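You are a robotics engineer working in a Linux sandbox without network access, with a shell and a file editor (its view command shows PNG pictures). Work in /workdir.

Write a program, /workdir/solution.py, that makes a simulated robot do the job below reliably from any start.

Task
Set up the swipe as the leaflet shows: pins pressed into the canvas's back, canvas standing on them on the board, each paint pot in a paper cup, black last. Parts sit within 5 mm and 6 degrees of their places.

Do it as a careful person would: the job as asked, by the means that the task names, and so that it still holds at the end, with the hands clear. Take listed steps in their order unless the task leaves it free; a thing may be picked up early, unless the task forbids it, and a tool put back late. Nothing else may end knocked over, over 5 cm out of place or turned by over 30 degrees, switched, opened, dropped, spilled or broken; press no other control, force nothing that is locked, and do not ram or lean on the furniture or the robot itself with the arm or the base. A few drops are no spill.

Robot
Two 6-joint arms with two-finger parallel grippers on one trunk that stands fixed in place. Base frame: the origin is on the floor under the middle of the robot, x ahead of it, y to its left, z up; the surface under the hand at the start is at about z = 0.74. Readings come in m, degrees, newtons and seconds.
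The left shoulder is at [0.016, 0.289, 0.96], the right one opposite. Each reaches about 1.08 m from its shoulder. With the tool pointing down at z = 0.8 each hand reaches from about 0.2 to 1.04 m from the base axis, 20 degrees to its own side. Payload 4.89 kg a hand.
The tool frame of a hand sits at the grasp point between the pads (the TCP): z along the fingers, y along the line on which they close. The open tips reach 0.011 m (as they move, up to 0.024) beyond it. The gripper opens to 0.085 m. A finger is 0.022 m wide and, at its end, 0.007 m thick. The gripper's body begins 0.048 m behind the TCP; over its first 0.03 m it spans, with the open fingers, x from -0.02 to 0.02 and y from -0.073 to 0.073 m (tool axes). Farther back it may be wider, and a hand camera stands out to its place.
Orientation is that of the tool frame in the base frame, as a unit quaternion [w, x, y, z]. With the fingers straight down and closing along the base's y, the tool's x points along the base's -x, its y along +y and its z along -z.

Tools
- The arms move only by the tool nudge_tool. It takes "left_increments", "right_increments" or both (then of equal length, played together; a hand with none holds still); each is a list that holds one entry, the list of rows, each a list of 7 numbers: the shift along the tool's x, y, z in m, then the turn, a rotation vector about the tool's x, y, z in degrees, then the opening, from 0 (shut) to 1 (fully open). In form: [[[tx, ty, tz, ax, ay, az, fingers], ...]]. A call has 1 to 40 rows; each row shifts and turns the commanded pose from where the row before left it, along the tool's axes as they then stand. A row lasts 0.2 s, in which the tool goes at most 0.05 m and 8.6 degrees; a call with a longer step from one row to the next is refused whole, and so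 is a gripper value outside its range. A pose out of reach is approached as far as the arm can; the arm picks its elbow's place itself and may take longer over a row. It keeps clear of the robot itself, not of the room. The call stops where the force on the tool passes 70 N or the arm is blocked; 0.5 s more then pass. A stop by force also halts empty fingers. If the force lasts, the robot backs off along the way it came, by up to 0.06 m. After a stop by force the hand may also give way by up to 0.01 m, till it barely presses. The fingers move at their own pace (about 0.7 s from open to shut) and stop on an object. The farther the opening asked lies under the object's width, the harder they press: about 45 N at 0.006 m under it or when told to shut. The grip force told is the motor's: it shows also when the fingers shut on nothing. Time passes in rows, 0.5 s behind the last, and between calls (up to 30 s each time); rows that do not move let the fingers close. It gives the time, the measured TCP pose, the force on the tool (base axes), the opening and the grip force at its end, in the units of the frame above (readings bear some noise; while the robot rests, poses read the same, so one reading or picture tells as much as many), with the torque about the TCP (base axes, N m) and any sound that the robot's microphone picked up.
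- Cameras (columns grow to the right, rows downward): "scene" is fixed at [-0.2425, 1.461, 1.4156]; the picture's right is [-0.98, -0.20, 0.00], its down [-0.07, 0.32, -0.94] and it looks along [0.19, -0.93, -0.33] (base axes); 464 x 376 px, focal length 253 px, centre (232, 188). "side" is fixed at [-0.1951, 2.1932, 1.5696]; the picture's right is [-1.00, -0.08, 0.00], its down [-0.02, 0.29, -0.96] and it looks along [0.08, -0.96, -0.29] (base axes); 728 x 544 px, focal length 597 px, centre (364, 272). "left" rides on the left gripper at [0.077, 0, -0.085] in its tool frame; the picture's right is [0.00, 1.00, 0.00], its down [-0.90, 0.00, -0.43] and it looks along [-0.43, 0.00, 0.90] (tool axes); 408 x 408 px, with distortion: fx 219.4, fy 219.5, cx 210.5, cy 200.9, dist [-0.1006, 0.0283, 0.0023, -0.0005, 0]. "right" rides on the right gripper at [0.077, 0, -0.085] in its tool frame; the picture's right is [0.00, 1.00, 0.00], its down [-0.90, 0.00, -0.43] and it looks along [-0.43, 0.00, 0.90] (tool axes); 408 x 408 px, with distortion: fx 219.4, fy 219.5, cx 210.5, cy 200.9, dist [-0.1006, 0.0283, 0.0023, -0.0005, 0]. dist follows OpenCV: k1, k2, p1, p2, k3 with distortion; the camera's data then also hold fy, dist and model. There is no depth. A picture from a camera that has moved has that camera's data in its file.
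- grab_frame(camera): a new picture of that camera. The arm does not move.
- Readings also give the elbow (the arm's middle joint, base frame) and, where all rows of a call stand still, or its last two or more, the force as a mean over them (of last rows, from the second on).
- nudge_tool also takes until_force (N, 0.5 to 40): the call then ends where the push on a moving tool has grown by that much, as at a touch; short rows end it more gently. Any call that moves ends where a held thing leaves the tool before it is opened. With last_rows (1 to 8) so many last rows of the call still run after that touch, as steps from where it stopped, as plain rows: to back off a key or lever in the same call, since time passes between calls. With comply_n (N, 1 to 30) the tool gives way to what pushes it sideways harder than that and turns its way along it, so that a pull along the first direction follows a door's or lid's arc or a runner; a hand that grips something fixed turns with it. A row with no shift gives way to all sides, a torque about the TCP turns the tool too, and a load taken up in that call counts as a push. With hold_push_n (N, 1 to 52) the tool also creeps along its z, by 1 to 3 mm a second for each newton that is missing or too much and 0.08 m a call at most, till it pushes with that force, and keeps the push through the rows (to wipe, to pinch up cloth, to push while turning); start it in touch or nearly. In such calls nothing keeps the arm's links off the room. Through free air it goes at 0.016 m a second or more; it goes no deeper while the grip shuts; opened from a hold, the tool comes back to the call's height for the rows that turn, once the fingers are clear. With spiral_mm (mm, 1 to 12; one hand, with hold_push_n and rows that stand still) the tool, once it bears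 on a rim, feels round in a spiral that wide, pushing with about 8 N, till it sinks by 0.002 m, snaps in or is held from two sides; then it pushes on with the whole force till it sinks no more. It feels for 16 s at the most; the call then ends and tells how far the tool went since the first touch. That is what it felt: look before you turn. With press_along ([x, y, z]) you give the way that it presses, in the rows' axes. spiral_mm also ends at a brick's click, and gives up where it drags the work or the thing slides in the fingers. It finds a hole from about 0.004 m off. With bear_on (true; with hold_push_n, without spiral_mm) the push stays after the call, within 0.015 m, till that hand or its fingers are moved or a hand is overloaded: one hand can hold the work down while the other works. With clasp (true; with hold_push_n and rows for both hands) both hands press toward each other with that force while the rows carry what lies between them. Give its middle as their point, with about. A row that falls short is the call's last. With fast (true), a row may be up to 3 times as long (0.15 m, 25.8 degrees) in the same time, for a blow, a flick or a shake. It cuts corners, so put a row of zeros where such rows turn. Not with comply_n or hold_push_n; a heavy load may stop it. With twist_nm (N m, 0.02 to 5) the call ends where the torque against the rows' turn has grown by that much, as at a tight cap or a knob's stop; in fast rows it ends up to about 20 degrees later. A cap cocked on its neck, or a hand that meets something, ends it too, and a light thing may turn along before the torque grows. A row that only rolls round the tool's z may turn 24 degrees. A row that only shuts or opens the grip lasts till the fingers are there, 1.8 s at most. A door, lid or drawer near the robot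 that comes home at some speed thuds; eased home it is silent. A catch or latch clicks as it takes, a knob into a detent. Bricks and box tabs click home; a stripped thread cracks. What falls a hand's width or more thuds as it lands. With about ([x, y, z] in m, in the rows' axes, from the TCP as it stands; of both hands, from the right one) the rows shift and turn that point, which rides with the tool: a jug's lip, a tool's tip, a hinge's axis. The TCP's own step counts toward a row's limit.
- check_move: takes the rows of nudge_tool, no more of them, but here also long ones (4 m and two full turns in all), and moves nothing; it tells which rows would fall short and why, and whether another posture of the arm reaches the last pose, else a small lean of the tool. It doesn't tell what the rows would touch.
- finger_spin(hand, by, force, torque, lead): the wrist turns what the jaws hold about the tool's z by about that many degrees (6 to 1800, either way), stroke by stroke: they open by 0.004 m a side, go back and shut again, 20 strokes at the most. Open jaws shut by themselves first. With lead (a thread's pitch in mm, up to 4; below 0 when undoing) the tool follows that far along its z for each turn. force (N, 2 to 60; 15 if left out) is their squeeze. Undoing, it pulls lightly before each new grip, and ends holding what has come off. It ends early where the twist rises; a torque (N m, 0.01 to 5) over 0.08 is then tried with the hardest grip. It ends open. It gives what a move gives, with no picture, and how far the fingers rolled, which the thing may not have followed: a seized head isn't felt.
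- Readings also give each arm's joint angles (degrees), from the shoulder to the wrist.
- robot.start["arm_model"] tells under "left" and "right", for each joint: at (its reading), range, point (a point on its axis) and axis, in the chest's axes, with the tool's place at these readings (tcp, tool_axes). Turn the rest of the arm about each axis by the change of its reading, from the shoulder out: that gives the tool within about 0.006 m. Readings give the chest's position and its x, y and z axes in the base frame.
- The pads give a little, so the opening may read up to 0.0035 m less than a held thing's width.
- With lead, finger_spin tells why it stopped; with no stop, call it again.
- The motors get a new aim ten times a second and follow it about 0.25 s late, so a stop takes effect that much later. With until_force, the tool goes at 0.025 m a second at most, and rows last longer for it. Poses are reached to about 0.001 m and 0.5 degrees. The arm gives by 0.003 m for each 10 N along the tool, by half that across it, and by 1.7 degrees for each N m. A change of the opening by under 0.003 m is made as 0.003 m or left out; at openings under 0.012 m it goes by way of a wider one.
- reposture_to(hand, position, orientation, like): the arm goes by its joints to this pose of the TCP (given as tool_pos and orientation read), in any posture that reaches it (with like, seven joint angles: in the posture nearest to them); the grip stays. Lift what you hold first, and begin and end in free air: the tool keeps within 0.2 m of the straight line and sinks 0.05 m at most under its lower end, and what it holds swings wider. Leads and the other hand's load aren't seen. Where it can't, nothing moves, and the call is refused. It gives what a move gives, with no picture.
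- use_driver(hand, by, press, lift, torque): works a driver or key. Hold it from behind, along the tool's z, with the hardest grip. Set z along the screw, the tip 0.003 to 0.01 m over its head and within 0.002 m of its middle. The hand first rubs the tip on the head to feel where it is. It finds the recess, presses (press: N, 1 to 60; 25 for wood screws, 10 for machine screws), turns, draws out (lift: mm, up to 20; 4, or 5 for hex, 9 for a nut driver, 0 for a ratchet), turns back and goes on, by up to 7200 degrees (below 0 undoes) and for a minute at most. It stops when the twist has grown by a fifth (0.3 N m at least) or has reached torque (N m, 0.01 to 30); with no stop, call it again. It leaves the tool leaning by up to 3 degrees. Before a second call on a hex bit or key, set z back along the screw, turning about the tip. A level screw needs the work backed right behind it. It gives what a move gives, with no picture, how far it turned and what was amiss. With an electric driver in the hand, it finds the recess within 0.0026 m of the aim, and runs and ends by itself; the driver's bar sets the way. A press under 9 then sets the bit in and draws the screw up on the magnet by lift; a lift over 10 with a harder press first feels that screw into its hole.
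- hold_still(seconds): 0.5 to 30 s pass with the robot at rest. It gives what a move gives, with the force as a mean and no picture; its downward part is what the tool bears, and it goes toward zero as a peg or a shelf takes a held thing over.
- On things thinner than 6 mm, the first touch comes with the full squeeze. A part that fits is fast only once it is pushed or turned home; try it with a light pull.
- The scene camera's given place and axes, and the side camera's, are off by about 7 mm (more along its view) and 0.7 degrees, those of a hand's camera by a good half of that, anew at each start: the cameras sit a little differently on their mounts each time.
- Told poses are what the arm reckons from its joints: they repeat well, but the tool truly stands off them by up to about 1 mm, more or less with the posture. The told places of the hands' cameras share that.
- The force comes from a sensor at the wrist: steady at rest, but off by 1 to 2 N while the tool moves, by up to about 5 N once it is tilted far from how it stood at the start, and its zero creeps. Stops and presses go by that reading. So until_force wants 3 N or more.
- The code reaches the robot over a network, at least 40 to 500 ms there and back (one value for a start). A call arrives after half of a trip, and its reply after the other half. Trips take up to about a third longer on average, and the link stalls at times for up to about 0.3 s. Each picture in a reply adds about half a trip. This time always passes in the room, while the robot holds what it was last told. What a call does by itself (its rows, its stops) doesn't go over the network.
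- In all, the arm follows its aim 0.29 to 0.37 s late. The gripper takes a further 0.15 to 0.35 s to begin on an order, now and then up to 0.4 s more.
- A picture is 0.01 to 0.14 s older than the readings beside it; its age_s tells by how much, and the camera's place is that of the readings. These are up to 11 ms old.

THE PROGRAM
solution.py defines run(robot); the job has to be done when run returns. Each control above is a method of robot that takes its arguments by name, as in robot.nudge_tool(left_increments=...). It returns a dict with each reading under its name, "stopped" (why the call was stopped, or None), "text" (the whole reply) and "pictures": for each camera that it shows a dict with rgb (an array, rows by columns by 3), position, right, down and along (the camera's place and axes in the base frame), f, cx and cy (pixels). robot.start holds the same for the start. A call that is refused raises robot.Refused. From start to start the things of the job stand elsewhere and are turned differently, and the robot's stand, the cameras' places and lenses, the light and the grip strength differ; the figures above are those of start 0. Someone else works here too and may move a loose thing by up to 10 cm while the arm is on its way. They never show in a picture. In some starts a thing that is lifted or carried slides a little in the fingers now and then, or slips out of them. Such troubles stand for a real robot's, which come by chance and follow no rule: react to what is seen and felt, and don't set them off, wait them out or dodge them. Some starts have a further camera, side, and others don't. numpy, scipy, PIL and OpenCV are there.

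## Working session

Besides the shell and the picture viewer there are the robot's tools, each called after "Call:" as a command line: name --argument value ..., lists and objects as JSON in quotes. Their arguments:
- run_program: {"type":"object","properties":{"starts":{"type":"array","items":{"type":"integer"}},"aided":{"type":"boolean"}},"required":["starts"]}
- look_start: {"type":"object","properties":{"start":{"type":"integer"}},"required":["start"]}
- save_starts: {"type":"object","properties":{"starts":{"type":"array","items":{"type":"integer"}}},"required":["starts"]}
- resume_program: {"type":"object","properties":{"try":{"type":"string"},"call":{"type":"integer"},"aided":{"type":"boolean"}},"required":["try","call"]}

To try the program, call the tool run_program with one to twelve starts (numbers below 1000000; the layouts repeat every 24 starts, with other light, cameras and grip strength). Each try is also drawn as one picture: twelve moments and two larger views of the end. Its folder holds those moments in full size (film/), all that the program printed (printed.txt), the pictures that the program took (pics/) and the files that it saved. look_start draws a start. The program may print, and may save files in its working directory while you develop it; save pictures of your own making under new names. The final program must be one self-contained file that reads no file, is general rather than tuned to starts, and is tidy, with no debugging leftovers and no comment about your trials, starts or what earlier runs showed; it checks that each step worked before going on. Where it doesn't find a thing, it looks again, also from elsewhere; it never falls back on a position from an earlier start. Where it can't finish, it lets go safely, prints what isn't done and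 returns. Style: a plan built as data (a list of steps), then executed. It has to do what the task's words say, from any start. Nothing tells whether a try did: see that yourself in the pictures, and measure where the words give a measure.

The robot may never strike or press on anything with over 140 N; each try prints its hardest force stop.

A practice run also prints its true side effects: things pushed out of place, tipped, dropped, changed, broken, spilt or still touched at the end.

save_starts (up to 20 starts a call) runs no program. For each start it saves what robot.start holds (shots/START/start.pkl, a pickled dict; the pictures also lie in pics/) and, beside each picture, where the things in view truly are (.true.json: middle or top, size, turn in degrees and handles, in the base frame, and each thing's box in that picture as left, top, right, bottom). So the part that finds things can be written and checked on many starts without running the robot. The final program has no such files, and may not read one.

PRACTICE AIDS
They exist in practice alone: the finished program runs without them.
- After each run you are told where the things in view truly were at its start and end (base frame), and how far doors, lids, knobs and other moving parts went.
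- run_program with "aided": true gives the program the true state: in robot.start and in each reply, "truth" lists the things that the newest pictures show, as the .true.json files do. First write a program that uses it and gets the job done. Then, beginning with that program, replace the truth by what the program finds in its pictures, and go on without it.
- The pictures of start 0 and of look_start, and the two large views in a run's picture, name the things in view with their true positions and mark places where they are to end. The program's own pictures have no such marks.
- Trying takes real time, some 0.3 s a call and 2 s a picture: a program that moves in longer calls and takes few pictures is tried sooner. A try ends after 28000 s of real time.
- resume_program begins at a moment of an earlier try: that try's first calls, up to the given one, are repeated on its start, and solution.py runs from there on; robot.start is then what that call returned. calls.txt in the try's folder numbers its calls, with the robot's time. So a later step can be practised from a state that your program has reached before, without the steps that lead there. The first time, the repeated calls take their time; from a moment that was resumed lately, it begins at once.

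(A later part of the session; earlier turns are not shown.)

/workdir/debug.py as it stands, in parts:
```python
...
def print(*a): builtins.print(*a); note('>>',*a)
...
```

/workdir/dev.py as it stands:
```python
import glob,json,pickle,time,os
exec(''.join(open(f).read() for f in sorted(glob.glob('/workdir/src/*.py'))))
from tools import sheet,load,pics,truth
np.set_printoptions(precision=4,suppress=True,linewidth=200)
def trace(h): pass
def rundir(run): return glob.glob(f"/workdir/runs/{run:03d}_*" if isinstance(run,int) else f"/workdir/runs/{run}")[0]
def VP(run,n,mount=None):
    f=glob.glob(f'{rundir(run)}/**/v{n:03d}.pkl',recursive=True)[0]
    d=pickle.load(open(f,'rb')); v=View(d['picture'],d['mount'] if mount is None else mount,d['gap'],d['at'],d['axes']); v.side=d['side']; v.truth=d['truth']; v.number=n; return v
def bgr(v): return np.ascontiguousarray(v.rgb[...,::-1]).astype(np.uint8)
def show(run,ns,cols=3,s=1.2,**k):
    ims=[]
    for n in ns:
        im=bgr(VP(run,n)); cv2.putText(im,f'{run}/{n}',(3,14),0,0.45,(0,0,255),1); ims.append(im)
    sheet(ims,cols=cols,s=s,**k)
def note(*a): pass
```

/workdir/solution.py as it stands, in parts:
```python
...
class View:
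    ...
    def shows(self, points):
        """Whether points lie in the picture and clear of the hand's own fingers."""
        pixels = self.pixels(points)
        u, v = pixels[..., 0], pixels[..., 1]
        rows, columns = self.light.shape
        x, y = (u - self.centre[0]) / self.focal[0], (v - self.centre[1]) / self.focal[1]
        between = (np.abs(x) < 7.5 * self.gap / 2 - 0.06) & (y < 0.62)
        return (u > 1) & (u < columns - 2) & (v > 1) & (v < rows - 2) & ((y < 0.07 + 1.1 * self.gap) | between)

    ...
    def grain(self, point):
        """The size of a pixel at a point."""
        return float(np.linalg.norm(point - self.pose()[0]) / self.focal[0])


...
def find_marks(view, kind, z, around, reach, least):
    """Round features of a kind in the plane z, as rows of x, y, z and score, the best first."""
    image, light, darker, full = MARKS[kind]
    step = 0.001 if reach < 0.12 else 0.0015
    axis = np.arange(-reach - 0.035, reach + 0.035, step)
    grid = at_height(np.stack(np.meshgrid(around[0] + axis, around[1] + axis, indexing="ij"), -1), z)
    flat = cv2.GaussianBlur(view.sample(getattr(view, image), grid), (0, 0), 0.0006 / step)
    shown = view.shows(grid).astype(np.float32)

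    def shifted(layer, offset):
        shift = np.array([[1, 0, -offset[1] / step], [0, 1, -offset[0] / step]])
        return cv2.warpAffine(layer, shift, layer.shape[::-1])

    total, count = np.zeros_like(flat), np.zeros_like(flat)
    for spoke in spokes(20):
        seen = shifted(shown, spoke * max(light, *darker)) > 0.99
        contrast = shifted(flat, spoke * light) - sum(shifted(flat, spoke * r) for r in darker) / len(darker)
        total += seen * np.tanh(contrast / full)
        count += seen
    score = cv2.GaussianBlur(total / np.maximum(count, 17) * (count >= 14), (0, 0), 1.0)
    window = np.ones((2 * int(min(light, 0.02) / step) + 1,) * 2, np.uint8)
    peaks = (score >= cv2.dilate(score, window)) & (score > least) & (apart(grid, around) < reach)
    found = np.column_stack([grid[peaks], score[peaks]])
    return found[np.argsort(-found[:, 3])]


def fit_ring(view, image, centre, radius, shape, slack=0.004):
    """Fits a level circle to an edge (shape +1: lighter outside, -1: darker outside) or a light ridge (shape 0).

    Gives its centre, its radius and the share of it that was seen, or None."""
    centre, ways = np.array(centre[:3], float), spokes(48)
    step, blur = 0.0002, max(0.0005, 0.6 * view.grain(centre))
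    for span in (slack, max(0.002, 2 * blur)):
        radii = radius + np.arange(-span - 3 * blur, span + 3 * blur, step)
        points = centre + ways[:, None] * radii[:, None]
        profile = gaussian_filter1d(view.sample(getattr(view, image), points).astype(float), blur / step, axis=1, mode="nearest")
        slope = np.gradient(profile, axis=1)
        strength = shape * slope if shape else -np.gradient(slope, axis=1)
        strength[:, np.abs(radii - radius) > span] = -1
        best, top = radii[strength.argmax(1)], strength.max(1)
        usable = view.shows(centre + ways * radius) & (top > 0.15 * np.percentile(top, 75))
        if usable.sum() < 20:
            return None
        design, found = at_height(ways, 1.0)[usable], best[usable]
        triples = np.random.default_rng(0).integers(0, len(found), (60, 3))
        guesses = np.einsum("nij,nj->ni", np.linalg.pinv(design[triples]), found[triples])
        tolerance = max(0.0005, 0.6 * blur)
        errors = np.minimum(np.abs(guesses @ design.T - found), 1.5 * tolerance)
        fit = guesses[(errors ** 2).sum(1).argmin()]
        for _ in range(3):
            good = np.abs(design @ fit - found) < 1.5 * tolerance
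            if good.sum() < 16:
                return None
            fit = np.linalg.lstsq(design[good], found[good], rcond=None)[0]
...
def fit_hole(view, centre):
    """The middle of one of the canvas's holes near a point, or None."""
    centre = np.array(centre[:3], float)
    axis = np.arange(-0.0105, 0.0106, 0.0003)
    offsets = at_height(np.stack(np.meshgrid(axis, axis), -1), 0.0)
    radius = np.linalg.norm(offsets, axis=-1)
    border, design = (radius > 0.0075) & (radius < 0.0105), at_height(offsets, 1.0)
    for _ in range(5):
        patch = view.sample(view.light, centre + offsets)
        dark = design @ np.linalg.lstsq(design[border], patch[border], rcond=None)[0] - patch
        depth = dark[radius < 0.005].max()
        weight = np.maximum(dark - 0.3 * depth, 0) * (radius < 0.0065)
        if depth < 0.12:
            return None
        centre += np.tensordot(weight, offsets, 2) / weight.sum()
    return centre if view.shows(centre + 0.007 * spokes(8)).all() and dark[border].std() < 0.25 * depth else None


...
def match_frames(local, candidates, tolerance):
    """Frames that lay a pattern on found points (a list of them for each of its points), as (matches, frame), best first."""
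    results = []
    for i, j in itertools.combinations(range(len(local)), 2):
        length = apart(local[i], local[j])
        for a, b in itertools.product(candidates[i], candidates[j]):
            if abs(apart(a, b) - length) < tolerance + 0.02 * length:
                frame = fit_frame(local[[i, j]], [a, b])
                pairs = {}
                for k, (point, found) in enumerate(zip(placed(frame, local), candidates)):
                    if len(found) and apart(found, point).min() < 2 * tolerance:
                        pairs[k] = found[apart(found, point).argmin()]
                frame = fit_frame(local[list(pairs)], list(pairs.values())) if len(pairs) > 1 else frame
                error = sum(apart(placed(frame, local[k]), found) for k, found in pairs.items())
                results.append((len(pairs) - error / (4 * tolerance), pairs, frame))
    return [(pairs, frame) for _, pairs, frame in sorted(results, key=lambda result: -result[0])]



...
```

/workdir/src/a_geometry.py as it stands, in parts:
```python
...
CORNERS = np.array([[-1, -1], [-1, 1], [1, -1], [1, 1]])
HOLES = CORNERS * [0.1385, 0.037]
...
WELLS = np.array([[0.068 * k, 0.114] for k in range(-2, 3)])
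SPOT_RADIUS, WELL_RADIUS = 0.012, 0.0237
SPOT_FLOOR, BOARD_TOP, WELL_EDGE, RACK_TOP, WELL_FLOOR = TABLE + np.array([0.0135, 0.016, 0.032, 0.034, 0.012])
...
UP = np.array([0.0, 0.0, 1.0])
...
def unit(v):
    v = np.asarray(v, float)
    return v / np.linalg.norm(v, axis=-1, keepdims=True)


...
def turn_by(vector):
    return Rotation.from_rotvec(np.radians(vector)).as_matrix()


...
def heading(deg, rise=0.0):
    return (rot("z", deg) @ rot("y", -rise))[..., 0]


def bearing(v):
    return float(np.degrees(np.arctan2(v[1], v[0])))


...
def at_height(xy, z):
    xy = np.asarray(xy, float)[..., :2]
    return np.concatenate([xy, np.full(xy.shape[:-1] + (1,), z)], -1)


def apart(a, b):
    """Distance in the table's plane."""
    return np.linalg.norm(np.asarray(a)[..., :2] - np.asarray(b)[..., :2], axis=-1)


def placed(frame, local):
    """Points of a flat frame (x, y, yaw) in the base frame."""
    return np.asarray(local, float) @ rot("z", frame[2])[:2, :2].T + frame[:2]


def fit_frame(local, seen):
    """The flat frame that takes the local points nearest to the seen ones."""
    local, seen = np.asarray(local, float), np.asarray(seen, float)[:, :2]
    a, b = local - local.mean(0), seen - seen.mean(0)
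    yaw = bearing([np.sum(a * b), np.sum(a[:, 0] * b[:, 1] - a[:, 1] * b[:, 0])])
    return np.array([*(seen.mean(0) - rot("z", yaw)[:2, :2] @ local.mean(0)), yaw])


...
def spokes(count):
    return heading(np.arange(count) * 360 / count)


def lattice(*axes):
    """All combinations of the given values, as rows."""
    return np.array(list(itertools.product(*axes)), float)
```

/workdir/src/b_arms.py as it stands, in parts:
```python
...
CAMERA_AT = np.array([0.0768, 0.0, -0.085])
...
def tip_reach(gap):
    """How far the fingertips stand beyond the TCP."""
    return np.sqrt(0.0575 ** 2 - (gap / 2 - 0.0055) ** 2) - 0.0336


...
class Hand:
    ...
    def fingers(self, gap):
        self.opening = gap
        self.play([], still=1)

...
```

View /workdir/pics/a.png

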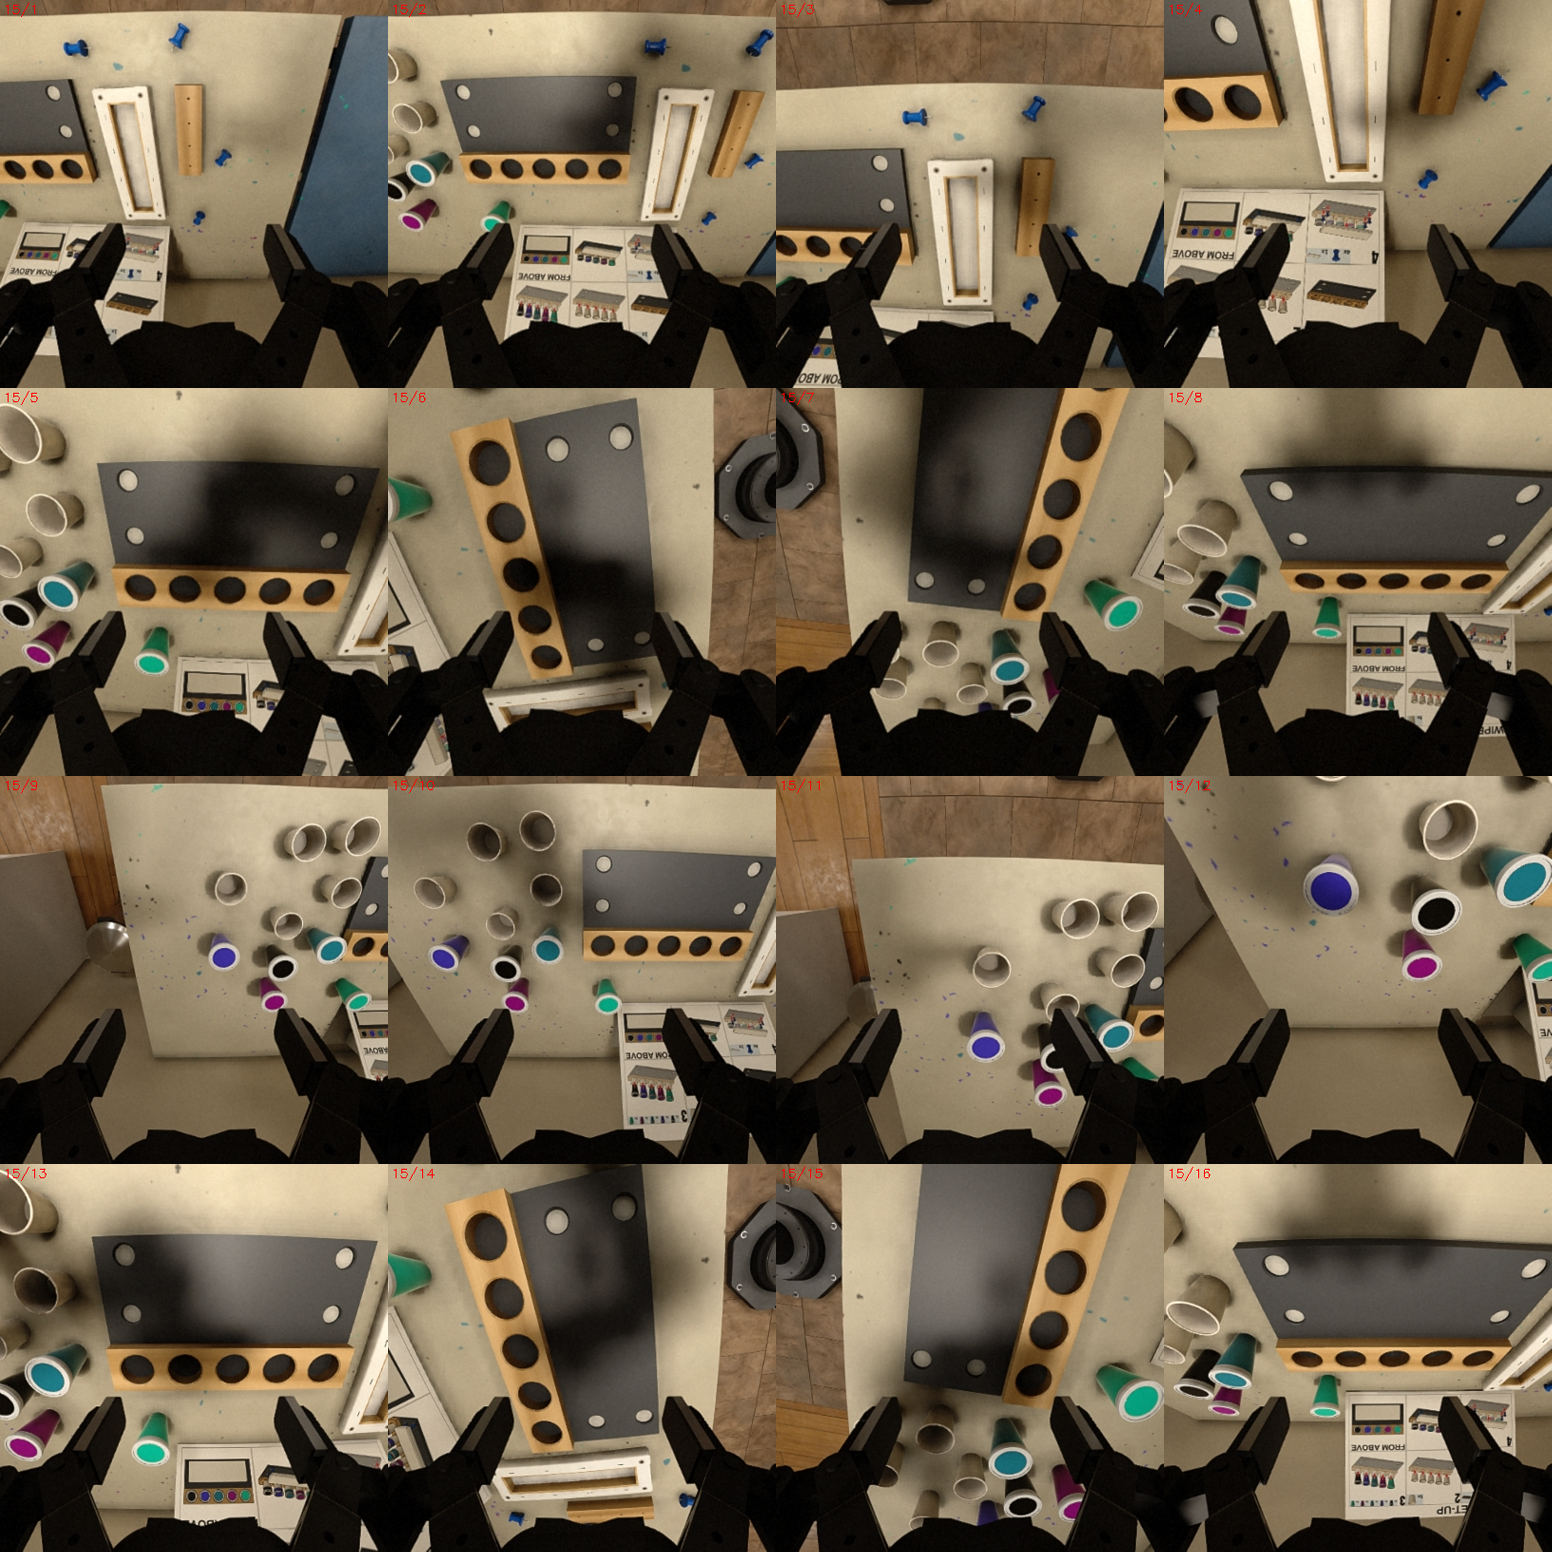

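```bash
cd /workdir; cat > src/c_vision.py <<'E'

# ---------------------------------------------------------------- pictures

class View:
    """A hand camera's picture, placed by the tool's pose and the present estimate of the mount's error."""

    def __init__(self, picture, mount, gap, tool_at, tool_axes):
        self.mount, self.gap, self.tool_at, self.tool_axes = mount, gap, tool_at, tool_axes
        self.told_axes = Rotation.from_matrix(np.array([picture[k] for k in ("right", "down", "along")]).T).as_matrix()
        self.focal = np.array([picture["f"], picture.get("fy", picture["f"])], float)
        self.centre = np.array([picture["cx"], picture["cy"]], float) - 0.5
        self.lens = np.asarray(picture.get("dist", np.zeros(5)), float)
        self.rgb = np.asarray(picture["rgb"], np.float32)
        self.tone = np.log(self.rgb + 8)
        self.light = np.log(self.rgb.mean(2) + 8)
        self.pale = self.tone.min(2)
        self.warm = self.tone[..., 0] - self.tone[..., 2]
        self.red = np.ascontiguousarray(self.rgb[..., 0]) / 100

    def pose(self, mount=None):
        mount = self.mount if mount is None else mount
        return self.tool_at + self.tool_axes @ CAMERA_AT + self.told_axes @ mount[:3], self.told_axes @ turn_by(mount[3:])

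    @property
    def eye(self):
        return self.pose()[0]

    def pixels(self, points, mount=None):
        origin, axes = self.pose(mount)
        local = (np.asarray(points, float) - origin) @ axes
        depth = np.maximum(local[..., 2], 1e-4)
        x, y = np.clip(local[..., 0] / depth, -3, 3), np.clip(local[..., 1] / depth, -3, 3)
        k1, k2, p1, p2, k3 = self.lens
        r2 = x * x + y * y
        gain = 1 + r2 * (k1 + r2 * (k2 + r2 * k3))
        bent = np.stack([x * gain + 2 * p1 * x * y + p2 * (r2 + 2 * x * x),
                         y * gain + 2 * p2 * x * y + p1 * (r2 + 2 * y * y)], -1)
        return bent * self.focal + self.centre

    def on_plane(self, pixel, z):
        bent = (np.asarray(pixel, float).reshape(1, 1, 2) - self.centre) / self.focal
        flat = cv2.undistortPointsIter(bent, np.eye(3), self.lens, None, None, (3, 30, 1e-8)).ravel()
        origin, axes = self.pose()
        ray = axes @ at_height(flat, 1.0)
        return origin + ray * (z - origin[2]) / min(ray[2], -1e-3)

    def shows(self, points):
        """Whether points lie in the picture and clear of the hand's own fingers."""
        pixels = self.pixels(points)
        x, y = np.moveaxis((pixels - self.centre) / self.focal, -1, 0)
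        inside = ((pixels > 1) & (pixels < np.array(self.light.shape[::-1]) - 2)).all(-1)
        tips = self.tool_at + np.array([[0.011, -self.gap / 2, tip_reach(self.gap)],
                                        [0.011, self.gap / 2, tip_reach(self.gap)]]) @ self.tool_axes.T
        (left, top), (right, _) = (self.pixels(tips) - self.centre) / self.focal
        between = (x > left + 0.07 * (right - left) + 0.02) & (x < right - 0.07 * (right - left) - 0.02) & (y < 0.65)
        beside = np.maximum(np.maximum(left - x, x - right) - 0.12, 0)
        return inside & ((y < top - 0.025 + np.minimum(0.5 * beside, 0.15)) | between)

    def sample(self, image, points):
        pixels = self.pixels(points).astype(np.float32)
        grid = pixels.reshape(-1, pixels.shape[-2], 2)
        values = cv2.remap(getattr(self, image), grid[..., 0], grid[..., 1], cv2.INTER_LINEAR, borderMode=cv2.BORDER_REPLICATE)
        return values.reshape(pixels.shape[:-1] + getattr(self, image).shape[2:])

    def grain(self, point):
        """The size of a pixel at a point."""
        return float(np.linalg.norm(point - self.eye) / self.focal[0])


class Plane:
    """A view redrawn as a map of a level plane."""

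    def __init__(self, view, image, z, around, reach, step):
        axis = np.arange(-reach, reach, step)
        self.step = step
        self.grid = at_height(np.stack(np.meshgrid(around[0] + axis, around[1] + axis, indexing="ij"), -1), z)
        self.values = cv2.GaussianBlur(view.sample(image, self.grid), (0, 0), 0.6)
        self.shown = view.shows(self.grid).astype(np.float32)

    def shifted(self, layer, offset):
        shift = np.array([[1, 0, -offset[1] / self.step], [0, 1, -offset[0] / self.step]])
        return cv2.warpAffine(layer, shift, layer.shape[::-1])

    def match(self, probes, full, share):
        """How well each point fits a pattern of probes: an offset that is high in the image, then offsets that are lower."""
        total, squares, count = np.zeros((3,) + self.values.shape, np.float32)
        for high, *lower in probes:
            seen = self.shifted(self.shown, high) * self.shifted(self.shown, lower[-1]) > 0.99
            contrast = self.shifted(self.values, high) - sum(self.shifted(self.values, low) for low in lower) / len(lower)
            vote = seen * np.tanh(contrast / full)
            total += vote
            squares += vote * vote
            count += seen
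        mean = total / np.maximum(count, 1)
        spread = np.sqrt(np.maximum(squares / np.maximum(count, 1) - mean * mean, 0))
        return (mean - 0.5 * spread) * (count >= share * len(probes)) * (0.7 + 0.3 * count / len(probes))


# Round features: the image they show in, a radius that is light, radii that are darker, the contrast that counts fully.
MARKS = {
    "hole": ("light", (0.0085, 0.0), 0.25),
    "spot": ("light", (0.008, 0.018), 0.4),
    "well": ("light", (0.028, 0.018), 0.3),
    "rim": ("light", (0.0262, 0.0215, 0.031), 0.08),
    "lid": ("pale", (0.026, 0.017), 0.4),
}


def find_marks(view, kind, z, around, reach, least, most=12):
    """Round features of a kind in the plane z, as rows of x, y, z and score, the best first."""
    image, radii, full = MARKS[kind]
    plane = Plane(view, image, z, around, reach + 0.035, 0.001 if reach < 0.15 else 0.0015)
    score = cv2.GaussianBlur(plane.match(spokes(20)[:, None] * np.array(radii)[:, None], full, 0.7), (0, 0), 1.0)
    window = np.ones((2 * int(min(radii[0], 0.02) / plane.step) + 1,) * 2, np.uint8)
    peaks = (score >= cv2.dilate(score, window)) & (score > least) & (apart(plane.grid, around) < reach)
    found = np.column_stack([plane.grid[peaks], score[peaks]])
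    return found[np.argsort(-found[:, 3])][:most]


def find_slab(view, image, half, z, around, reach, full):
    """The level rectangle that stands out best in an image, as its frame and its score."""
    plane = Plane(view, image, z, around, reach + half[0], 0.003)
    sides = np.vstack([lattice(np.linspace(-0.85, 0.85, 6), [-1, 1]), lattice([-1, 1], [-0.5, 0, 0.5])])
    outward = np.trunc(sides)
    probes = np.stack([sides * half - 0.007 * outward, sides * half + 0.018 * outward], 1)
    yaws = np.arange(-90.0, 90, 5)
    scores = np.array([cv2.GaussianBlur(plane.match(placed([0, 0, yaw], probes), full, 0.75), (0, 0), 2) for yaw in yaws])
    scores[:, apart(plane.grid, around) > reach] = -1
    turn, row, column = np.unravel_index(scores.argmax(), scores.shape)
    return np.array([*plane.grid[row, column, :2], yaws[turn]]), float(scores.max())


def fit_ring(view, image, centre, radius, shape, slack=0.004):
    """Fits a level circle to an edge (shape +1: lighter outside, -1: darker outside) or a light ridge (shape 0).

    Gives its centre, its radius and the share of it that was seen, or None."""
    centre, ways = np.array(centre[:3], float), spokes(48)
    step, blur = 0.0002, max(0.0005, 0.6 * view.grain(centre))
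    for span in (slack, max(0.002, 2 * blur)):
        radii = radius + np.arange(-span - 3 * blur, span + 3 * blur, step)
        points = centre + ways[:, None] * radii[:, None]
        profile = gaussian_filter1d(view.sample(image, points).astype(float), blur / step, axis=1, mode="nearest")
        slope = np.gradient(profile, axis=1)
        strength = shape * slope if shape else -np.gradient(slope, axis=1)
        strength[:, np.abs(radii - radius) > span] = -1
        best, top = radii[strength.argmax(1)], strength.max(1)
        usable = view.shows(centre + ways * radius) & (top > 0.15 * np.percentile(top, 75))
        if usable.sum() < 20:
            return None
        design, found = at_height(ways, 1.0)[usable], best[usable]
        triples = np.random.default_rng(0).integers(0, len(found), (60, 3))
        guesses = np.einsum("nij,nj->ni", np.linalg.pinv(design[triples]), found[triples])
        tolerance = max(0.0005, 0.6 * blur)
        errors = np.minimum(np.abs(guesses @ design.T - found), 1.5 * tolerance)
        fit = guesses[(errors ** 2).sum(1).argmin()]
        for _ in range(3):
            good = np.abs(design @ fit - found) < 1.5 * tolerance
            if good.sum() < 16:
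                return None
            fit = np.linalg.lstsq(design[good], found[good], rcond=None)[0]
        centre[:2] += fit[:2]
        radius = fit[2]
    return centre, radius, good.sum() / len(ways)


def fit_hole(view, centre):
    """The middle of one of the canvas's holes near a point, or None."""
    centre = np.array(centre[:3], float)
    axis = np.arange(-0.0105, 0.0106, 0.0003)
    offsets = at_height(np.stack(np.meshgrid(axis, axis), -1), 0.0)
    radius = np.linalg.norm(offsets, axis=-1)
    border, design = (radius > 0.0075) & (radius < 0.0105), at_height(offsets, 1.0)
    for _ in range(5):
        patch = view.sample("light", centre + offsets)
        dark = design @ np.linalg.lstsq(design[border], patch[border], rcond=None)[0] - patch
        depth = dark[radius < 0.005].max()
        weight = np.maximum(dark - 0.3 * depth, 0) * (radius < 0.0065)
        if depth < 0.12:
            return None
        centre += np.tensordot(weight, offsets, 2) / weight.sum()
    return centre if view.shows(centre + 0.007 * spokes(8)).all() and dark[border].std() < 0.25 * depth else None


def fit_spot(view, centre):
    ring = fit_ring(view, "light", centre, SPOT_RADIUS, -1)
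    return ring[0] if ring and ring[2] > 0.6 and abs(ring[1] - SPOT_RADIUS) < 0.002 else None


def fit_well(view, centre):
    ring = fit_ring(view, "light", centre, WELL_RADIUS, 1, 0.005)
    return ring[0] if ring and ring[2] > 0.5 and abs(ring[1] - WELL_RADIUS) < 0.003 else None


def match_frames(local, candidates, tolerance):
    """Frames that lay a pattern on found points (a list of them for each of its points), as (matches, frame), best first."""
    results = []
    for i, j in itertools.combinations(range(len(local)), 2):
        length = apart(local[i], local[j])
        for a, b in itertools.product(candidates[i], candidates[j]):
            if abs(apart(a, b) - length) < tolerance + 0.02 * length:
                pairs = {}
                for k, (point, found) in enumerate(zip(placed(fit_frame(local[[i, j]], [a, b]), local), candidates)):
                    if len(found) and apart(found, point).min() < 2 * tolerance + 0.01 * length:
                        pairs[k] = found[apart(found, point).argmin()]
                if len(pairs) > 1:
                    frame = fit_frame(local[list(pairs)], list(pairs.values()))
                    error = apart(placed(frame, local[list(pairs)]), list(pairs.values())).sum()
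                    results.append((len(pairs) - error / (4 * tolerance), pairs, frame))
    return [(pairs, frame) for _, pairs, frame in sorted(results, key=lambda result: -result[0])]


def round_edges(outline, at, axes, eye):
    """Points and outward normals on the silhouette of a turned body, whose outline runs from at along its z."""
    eye = (eye - at) @ axes
    s, r = outline.T
    ring, ways = spokes(24), np.diff(outline, axis=0, prepend=[[s[0], 0]], append=[[s[-1], 0]])
    axial, radial = unit(ways[:, ::-1] * [-1, 1]).T
    points, tangents = [], []
    for k in range(len(outline)):
        rim = ring * r[k] + UP * s[k]
        before, after = (np.sum((ring * radial[i] + UP * axial[i]) * (eye - rim), 1) for i in (k, k + 1))
        points += list(rim[before * after < 0])
        tangents += list(np.cross(UP, ring)[before * after < 0])
        cosine = (r[k] + axial[k + 1] / max(radial[k + 1], 1e-6) * (s[k] - eye[2])) / np.hypot(*eye[:2])
        if k + 1 < len(outline) and abs(cosine) < 1:
            count = int(np.linalg.norm(ways[k + 1]) / (0.25 * r[k]))
            for way in heading(bearing(eye) + np.degrees(np.arccos(cosine)) * np.array([-1, 1])):
                run = way * ways[k + 1, 1] + UP * ways[k + 1, 0]
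                points += [way * r[k] + UP * s[k] + run * (i + 0.5) / count for i in range(count)]
                tangents += [run] * count
    points = np.array(points)
    normals = unit(np.cross(tangents, points - eye))
    normals *= np.sign(np.sum(normals * (points - UP * np.clip(points[:, 2:], s[0] + 0.002, s[-1] - 0.002)), 1))[:, None]
    rays = points[:, None] + unit(points - eye)[:, None] * np.linspace(-s[-1], s[-1], 61)[:, None]
    hidden = np.hypot(rays[..., 0], rays[..., 1]) < np.interp(rays[..., 2], s, r, left=0, right=0) - 0.0008
    free = ~(hidden & (rays[..., 2] > s[0] + 0.0005) & (rays[..., 2] < s[-1] - 0.0005)).any(1)
    return points[free] @ axes.T + at, normals[free] @ axes.T


def box_edges(half, at, axes, eye):
    """Points and outward normals on the silhouette of a box."""
    eye = (eye - at) @ axes
    points, normals = [], []
    for along, signs in itertools.product(range(3), CORNERS):
        across = [(along + 1) % 3, (along + 2) % 3]
        if np.prod(eye[across] * signs - half[across]) < 0:
            edge = np.zeros((int(half[along] / 0.006) + 1, 3))
            edge[:, across], edge[:, along] = half[across] * signs, np.linspace(-1, 1, len(edge)) * (half[along] - 0.007)
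            normal = unit(np.cross(np.eye(3)[along], edge[0] - eye))
            points += list(edge)
            normals += [normal * np.sign(normal @ edge[0])] * len(edge)
    return np.array(points) @ axes.T + at, np.array(normals) @ axes.T


def fit_outline(view, edges, at, axes, spread, slack, image="tone", shape=0):
    """Moves a body till its edges lie on edges of the picture (shape +1: higher outside, -1: lower outside, 0: any).

    The columns of spread are the likely errors of the given pose, as shifts and turns in radians.
    Gives the pose and the share of the edges in view that were found."""
    state, start, grain = np.zeros(spread.shape[1]), (at, axes), view.grain(at)
    share = 0.0
    for span in np.maximum(slack * np.array([1, 1, 0.6, 0.35, 0.2, 0.1, 0]), 1.8 * grain):
        points, normals = edges(at, axes, view.eye)
        shown = view.shows(points)
        if shown.sum() < 12:
            return at, axes, 0.0
        points, normals = points[shown], normals[shown]
        offsets = np.arange(-int(4 * span / grain) - 6, int(4 * span / grain) + 7) * grain / 4
        profile = view.sample(image, points[:, None] + normals[:, None] * offsets[:, None]).astype(float)
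        slope = 4 * gaussian_filter1d(profile, 2.0, axis=1, order=1, mode="nearest")
        strength = np.maximum(shape * slope, 0) if shape else np.linalg.norm(slope, axis=-1)
        peaks = (strength >= np.roll(strength, 1, 1)) & (strength > np.roll(strength, -1, 1)) & (np.abs(offsets) <= span)
        best = (peaks * np.minimum(strength, 0.1 + 0.3 * strength) * np.exp(-(offsets / span) ** 2)).argmax(1)
        before, top, after = (strength[np.arange(len(best)), (best + i) % len(offsets)] for i in (-1, 0, 1))
        found = offsets[best] + grain / 8 * np.clip((after - before) / (2 * top - before - after + 1e-9), -1, 1)
        sure = peaks[np.arange(len(best)), best] * np.clip(top / 0.02 - 0.5, 0, 1)
        design = np.hstack([normals, np.cross(points - at, normals)]) @ spread / grain
        step = np.zeros_like(state)
        for scale in np.geomspace(span / grain, max(0.5, 0.15 * span / grain), 5):
            weight = sure / (1 + ((found / grain - design @ step) / scale) ** 2) ** 2
            step = np.linalg.solve(design.T * weight @ design + np.eye(len(state)), design.T * weight @ found / grain - state)
        share = float(np.mean(sure * (np.abs(found / grain - design @ step) < 0.9)))
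        state += step
        motion = spread @ state
        at, axes = start[0] + motion[:3], turn_by(np.degrees(motion[3:])) @ start[1]
    return at, axes, share


def leeway(shifts, turns, axes=np.eye(3)):
    """Likely errors of a pose, in metres along and degrees about the given axes."""
    return np.kron(np.eye(2), axes) * np.concatenate([shifts, np.radians(turns)])

E
cat > src/d_things.py <<'E'

# ---------------------------------------------------------------- finding things in a picture

BOARD_MARKS = np.vstack([HOLES, WELLS])
BOARD_HEIGHTS = np.array([SPOT_FLOOR] * len(HOLES) + [WELL_EDGE] * len(WELLS))


def board_points(frame):
    return np.column_stack([placed(frame, BOARD_MARKS), BOARD_HEIGHTS])


def see_board(view, around, reach):
    """The board's frame and its spots and wells in view, by their numbers, or None."""
    spots = find_marks(view, "spot", SPOT_FLOOR, around, reach, 0.4, 8)
    wells = find_marks(view, "well", WELL_EDGE, around, reach, 0.4, 8)
    for pairs, _ in match_frames(BOARD_MARKS, [spots] * len(HOLES) + [wells] * len(WELLS), 0.004)[:3]:
        fits = {k: (fit_spot if k < len(HOLES) else fit_well)(view, point) for k, point in pairs.items()}
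        fits = {k: point for k, point in fits.items() if point is not None}
        if len(fits) >= 5 and sum(k < len(HOLES) for k in fits) >= 2:
            return fit_frame(BOARD_MARKS[list(fits)], list(fits.values())), fits
    return None


def tune_mount(sightings, frame):
    """The camera mount's error and the board's frame that explain several sightings of the board, and what is left, in pixels."""
    seen = [(view, list(marks), view.pixels(np.array(list(marks.values())))) for view, marks in sightings]
    likely = np.array([0.005] * 3 + [0.5] * 3)

    def errors(state):
        points = board_points(state[6:])
        misses = [(view.pixels(points[numbers], state[:6]) - pixels).ravel() for view, numbers, pixels in seen]
        return np.concatenate([*misses, 0.2 * state[:6] / likely])

    fit = least_squares(errors, np.concatenate([np.zeros(6), frame]), x_scale=[*likely, 0.005, 0.005, 0.5], loss="soft_l1", f_scale=0.3)
    return fit.x[:6], fit.x[6:], float(np.percentile(np.abs(fit.fun), 85))
E
cat > t3.py <<'E'
exec(open('dev.py').read())
import sys
run=sys.argv[1]
for side,ns in (('left',[2,5,6,7,8]),('right',[10,13,14,15,16])):
    mount=np.zeros(6); vs=[VP(run,n,mount) for n in ns]
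    for it in range(2):
        t=time.time(); S=[]
        for v in vs:
            r=see_board(v,[0.85,0],0.4)
            print(v.number,None if r is None else (r[0],list(r[1])))
            if r: S.append((v,r[1])); fr=r[0]
        m,fr,res=tune_mount(S,fr); mount[:]=m
        print(side,m*[1000,1000,1000,1,1,1],fr,res,time.time()-t)
    pickle.dump(mount,open(f'mount_{side}.pkl','wb'))
    for v,marks in S: print(v.number,*[np.round((p-board_points(fr)[k])[:2]*1000,1) for k,p in marks.items()])
E
python t3.py 015_start1
```

```text
2 (array([  0.7995,   0.0106, -90.2704]), [0, 1, 2, 3, 4, 5, 6, 7, 8])
5 (array([  0.8   ,   0.0075, -90.3346]), [0, 1, 2, 3, 4, 5, 6, 7, 8])
6 (array([  0.802 ,   0.0084, -90.2536]), [0, 1, 2, 3, 4, 5, 6, 7, 8])
7 (array([  0.7977,   0.0104, -90.2458]), [2, 3, 5, 6, 7, 8])
8 (array([  0.8002,   0.0078, -90.4586]), [0, 1, 2, 3, 4, 5, 6, 7, 8])
left [ 4.0213  1.1581 -5.2619 -0.0666 -0.2604 -0.4853] [  0.8007   0.0098 -89.8562] 0.18615433547412852 3.38905668258667
2 (array([  0.8007,   0.0098, -89.8619]), [0, 1, 2, 3, 4, 5, 6, 7, 8])
5 (array([  0.8007,   0.0098, -89.8656]), [0, 1, 2, 3, 4, 5, 6, 7, 8])
6 (array([  0.8007,   0.0099, -89.8664]), [1, 2, 3, 4, 5, 6, 7, 8])
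7 (array([  0.8007,   0.01  , -89.8412]), [2, 3, 5, 6, 7, 8])
8 (array([  0.8011,   0.0098, -89.8349]), [0, 1, 2, 3, 4, 5, 6, 7, 8])
left [ 4.0788  1.1988 -5.229  -0.0557 -0.2657 -0.4955] [  0.8007   0.0098 -89.8483] 0.1980824093184535 3.4821479320526123
2 [0.4 0.3] [-0.  0.] [ 0.3 -0.1] [ 0.1 -0. ] [ 0.  -0.1] [-0.2 -0.1] [-0.3  0. ] [-0.2 -0.1] [-0. -0.]
5 [0.2 0.2] [-0.  0.] [ 0.1 -0.2] [ 0.1 -0.2] [0.1 0.1] [-0.1 -0.1] [-0.3 -0.2] [-0.3 -0. ] [-0.2  0.1]
6 [-0.1  0.2] [-0.1 -0.1] [ 0.  -0.1] [0.1 0.1] [-0.1 -0.1] [-0.  0.] [-0.2 -0.1] [-0.2  0. ]
7 [0.1 0.2] [0.2 0.3] [0.1 0.1] [-0.1  0.1] [-0.3  0.3] [-0.1  0.3]
8 [0.3 0.2] [0.2 0. ] [ 0.2 -0.2] [ 0.4 -0.3] [0.6 1. ] [0.9 0.1] [-0.3 -0. ] [ 0.6 -0.4] [ 0.8 -0.6]
10 (array([  0.8013,   0.0084, -90.1334]), [0, 1, 2, 3, 4, 5, 6, 7, 8])
13 (array([  0.8019,   0.0084, -90.0458]), [0, 1, 2, 3, 4, 5, 6, 7, 8])
14 (array([  0.8031,   0.0106, -90.1127]), [0, 1, 2, 3, 4, 5, 6, 7, 8])
15 (array([  0.801 ,   0.0076, -90.0377]), [2, 3, 5, 6, 7, 8])
16 (array([  0.803 ,   0.0083, -90.0282]), [0, 1, 2, 3, 4, 5, 6, 7, 8])
right [-1.0363 -2.2528  4.7158 -0.0695  0.4185  0.1529] [  0.8008   0.0091 -90.1328] 0.18950314104858823 2.6724350452423096
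10 (array([  0.8007,   0.0092, -90.1731]), [0, 1, 2, 3, 4, 5, 6, 7, 8])
13 (array([  0.8005,   0.0091, -90.1424]), [0, 1, 2, 3, 4, 5, 6, 7, 8])
14 (array([  0.8008,   0.0092, -90.1501]), [0, 1, 2, 3, 4, 5, 6, 7, 8])
15 (array([  0.8008,   0.0089, -90.055 ]), [2, 3, 5, 6, 7, 8])
16 (array([  0.801 ,   0.0092, -90.1768]), [0, 1, 2, 3, 4, 5, 6, 7, 8])
right [-1.0506 -2.2357  4.7365 -0.0635  0.4237  0.1348] [  0.8007   0.0091 -90.1124] 0.19029708044198873 3.4864113330841064
10 [0.1 0.2] [0.1 0.2] [0.1 0.1] [0.1 0.1] [0.2 0. ] [ 0.  -0.1] [-0.2 -0.1] [-0.3 -0.2] [-0.4  0.1]
13 [-0.1  0. ] [-0.2 -0. ] [-0.   0.2] [-0.4  0.2] [-0.3 -0.2] [-0.3 -0.2] [-0.4  0. ] [-0.3  0. ] [-0.5  0.2]
14 [-0.   0.4] [0.2 0.2] [-0.   0.2] [ 0.1 -0.1] [0.3 0.2] [0.2 0. ] [ 0.1 -0. ] [-0.  0.] [ 0.1 -0. ]
15 [ 0.3 -0.4] [ 0.3 -0. ] [ 0.1 -0.2] [ 0.  -0.1] [0. 0.] [ 0.1 -0.2]
16 [0.1 0.1] [-0.  -0.1] [-0.1  0. ] [-0.  -0.1] [1.3 0.6] [0.5 0.1] [0.5 0.1] [ 0.5 -0.1] [ 0.1 -0.2]
```

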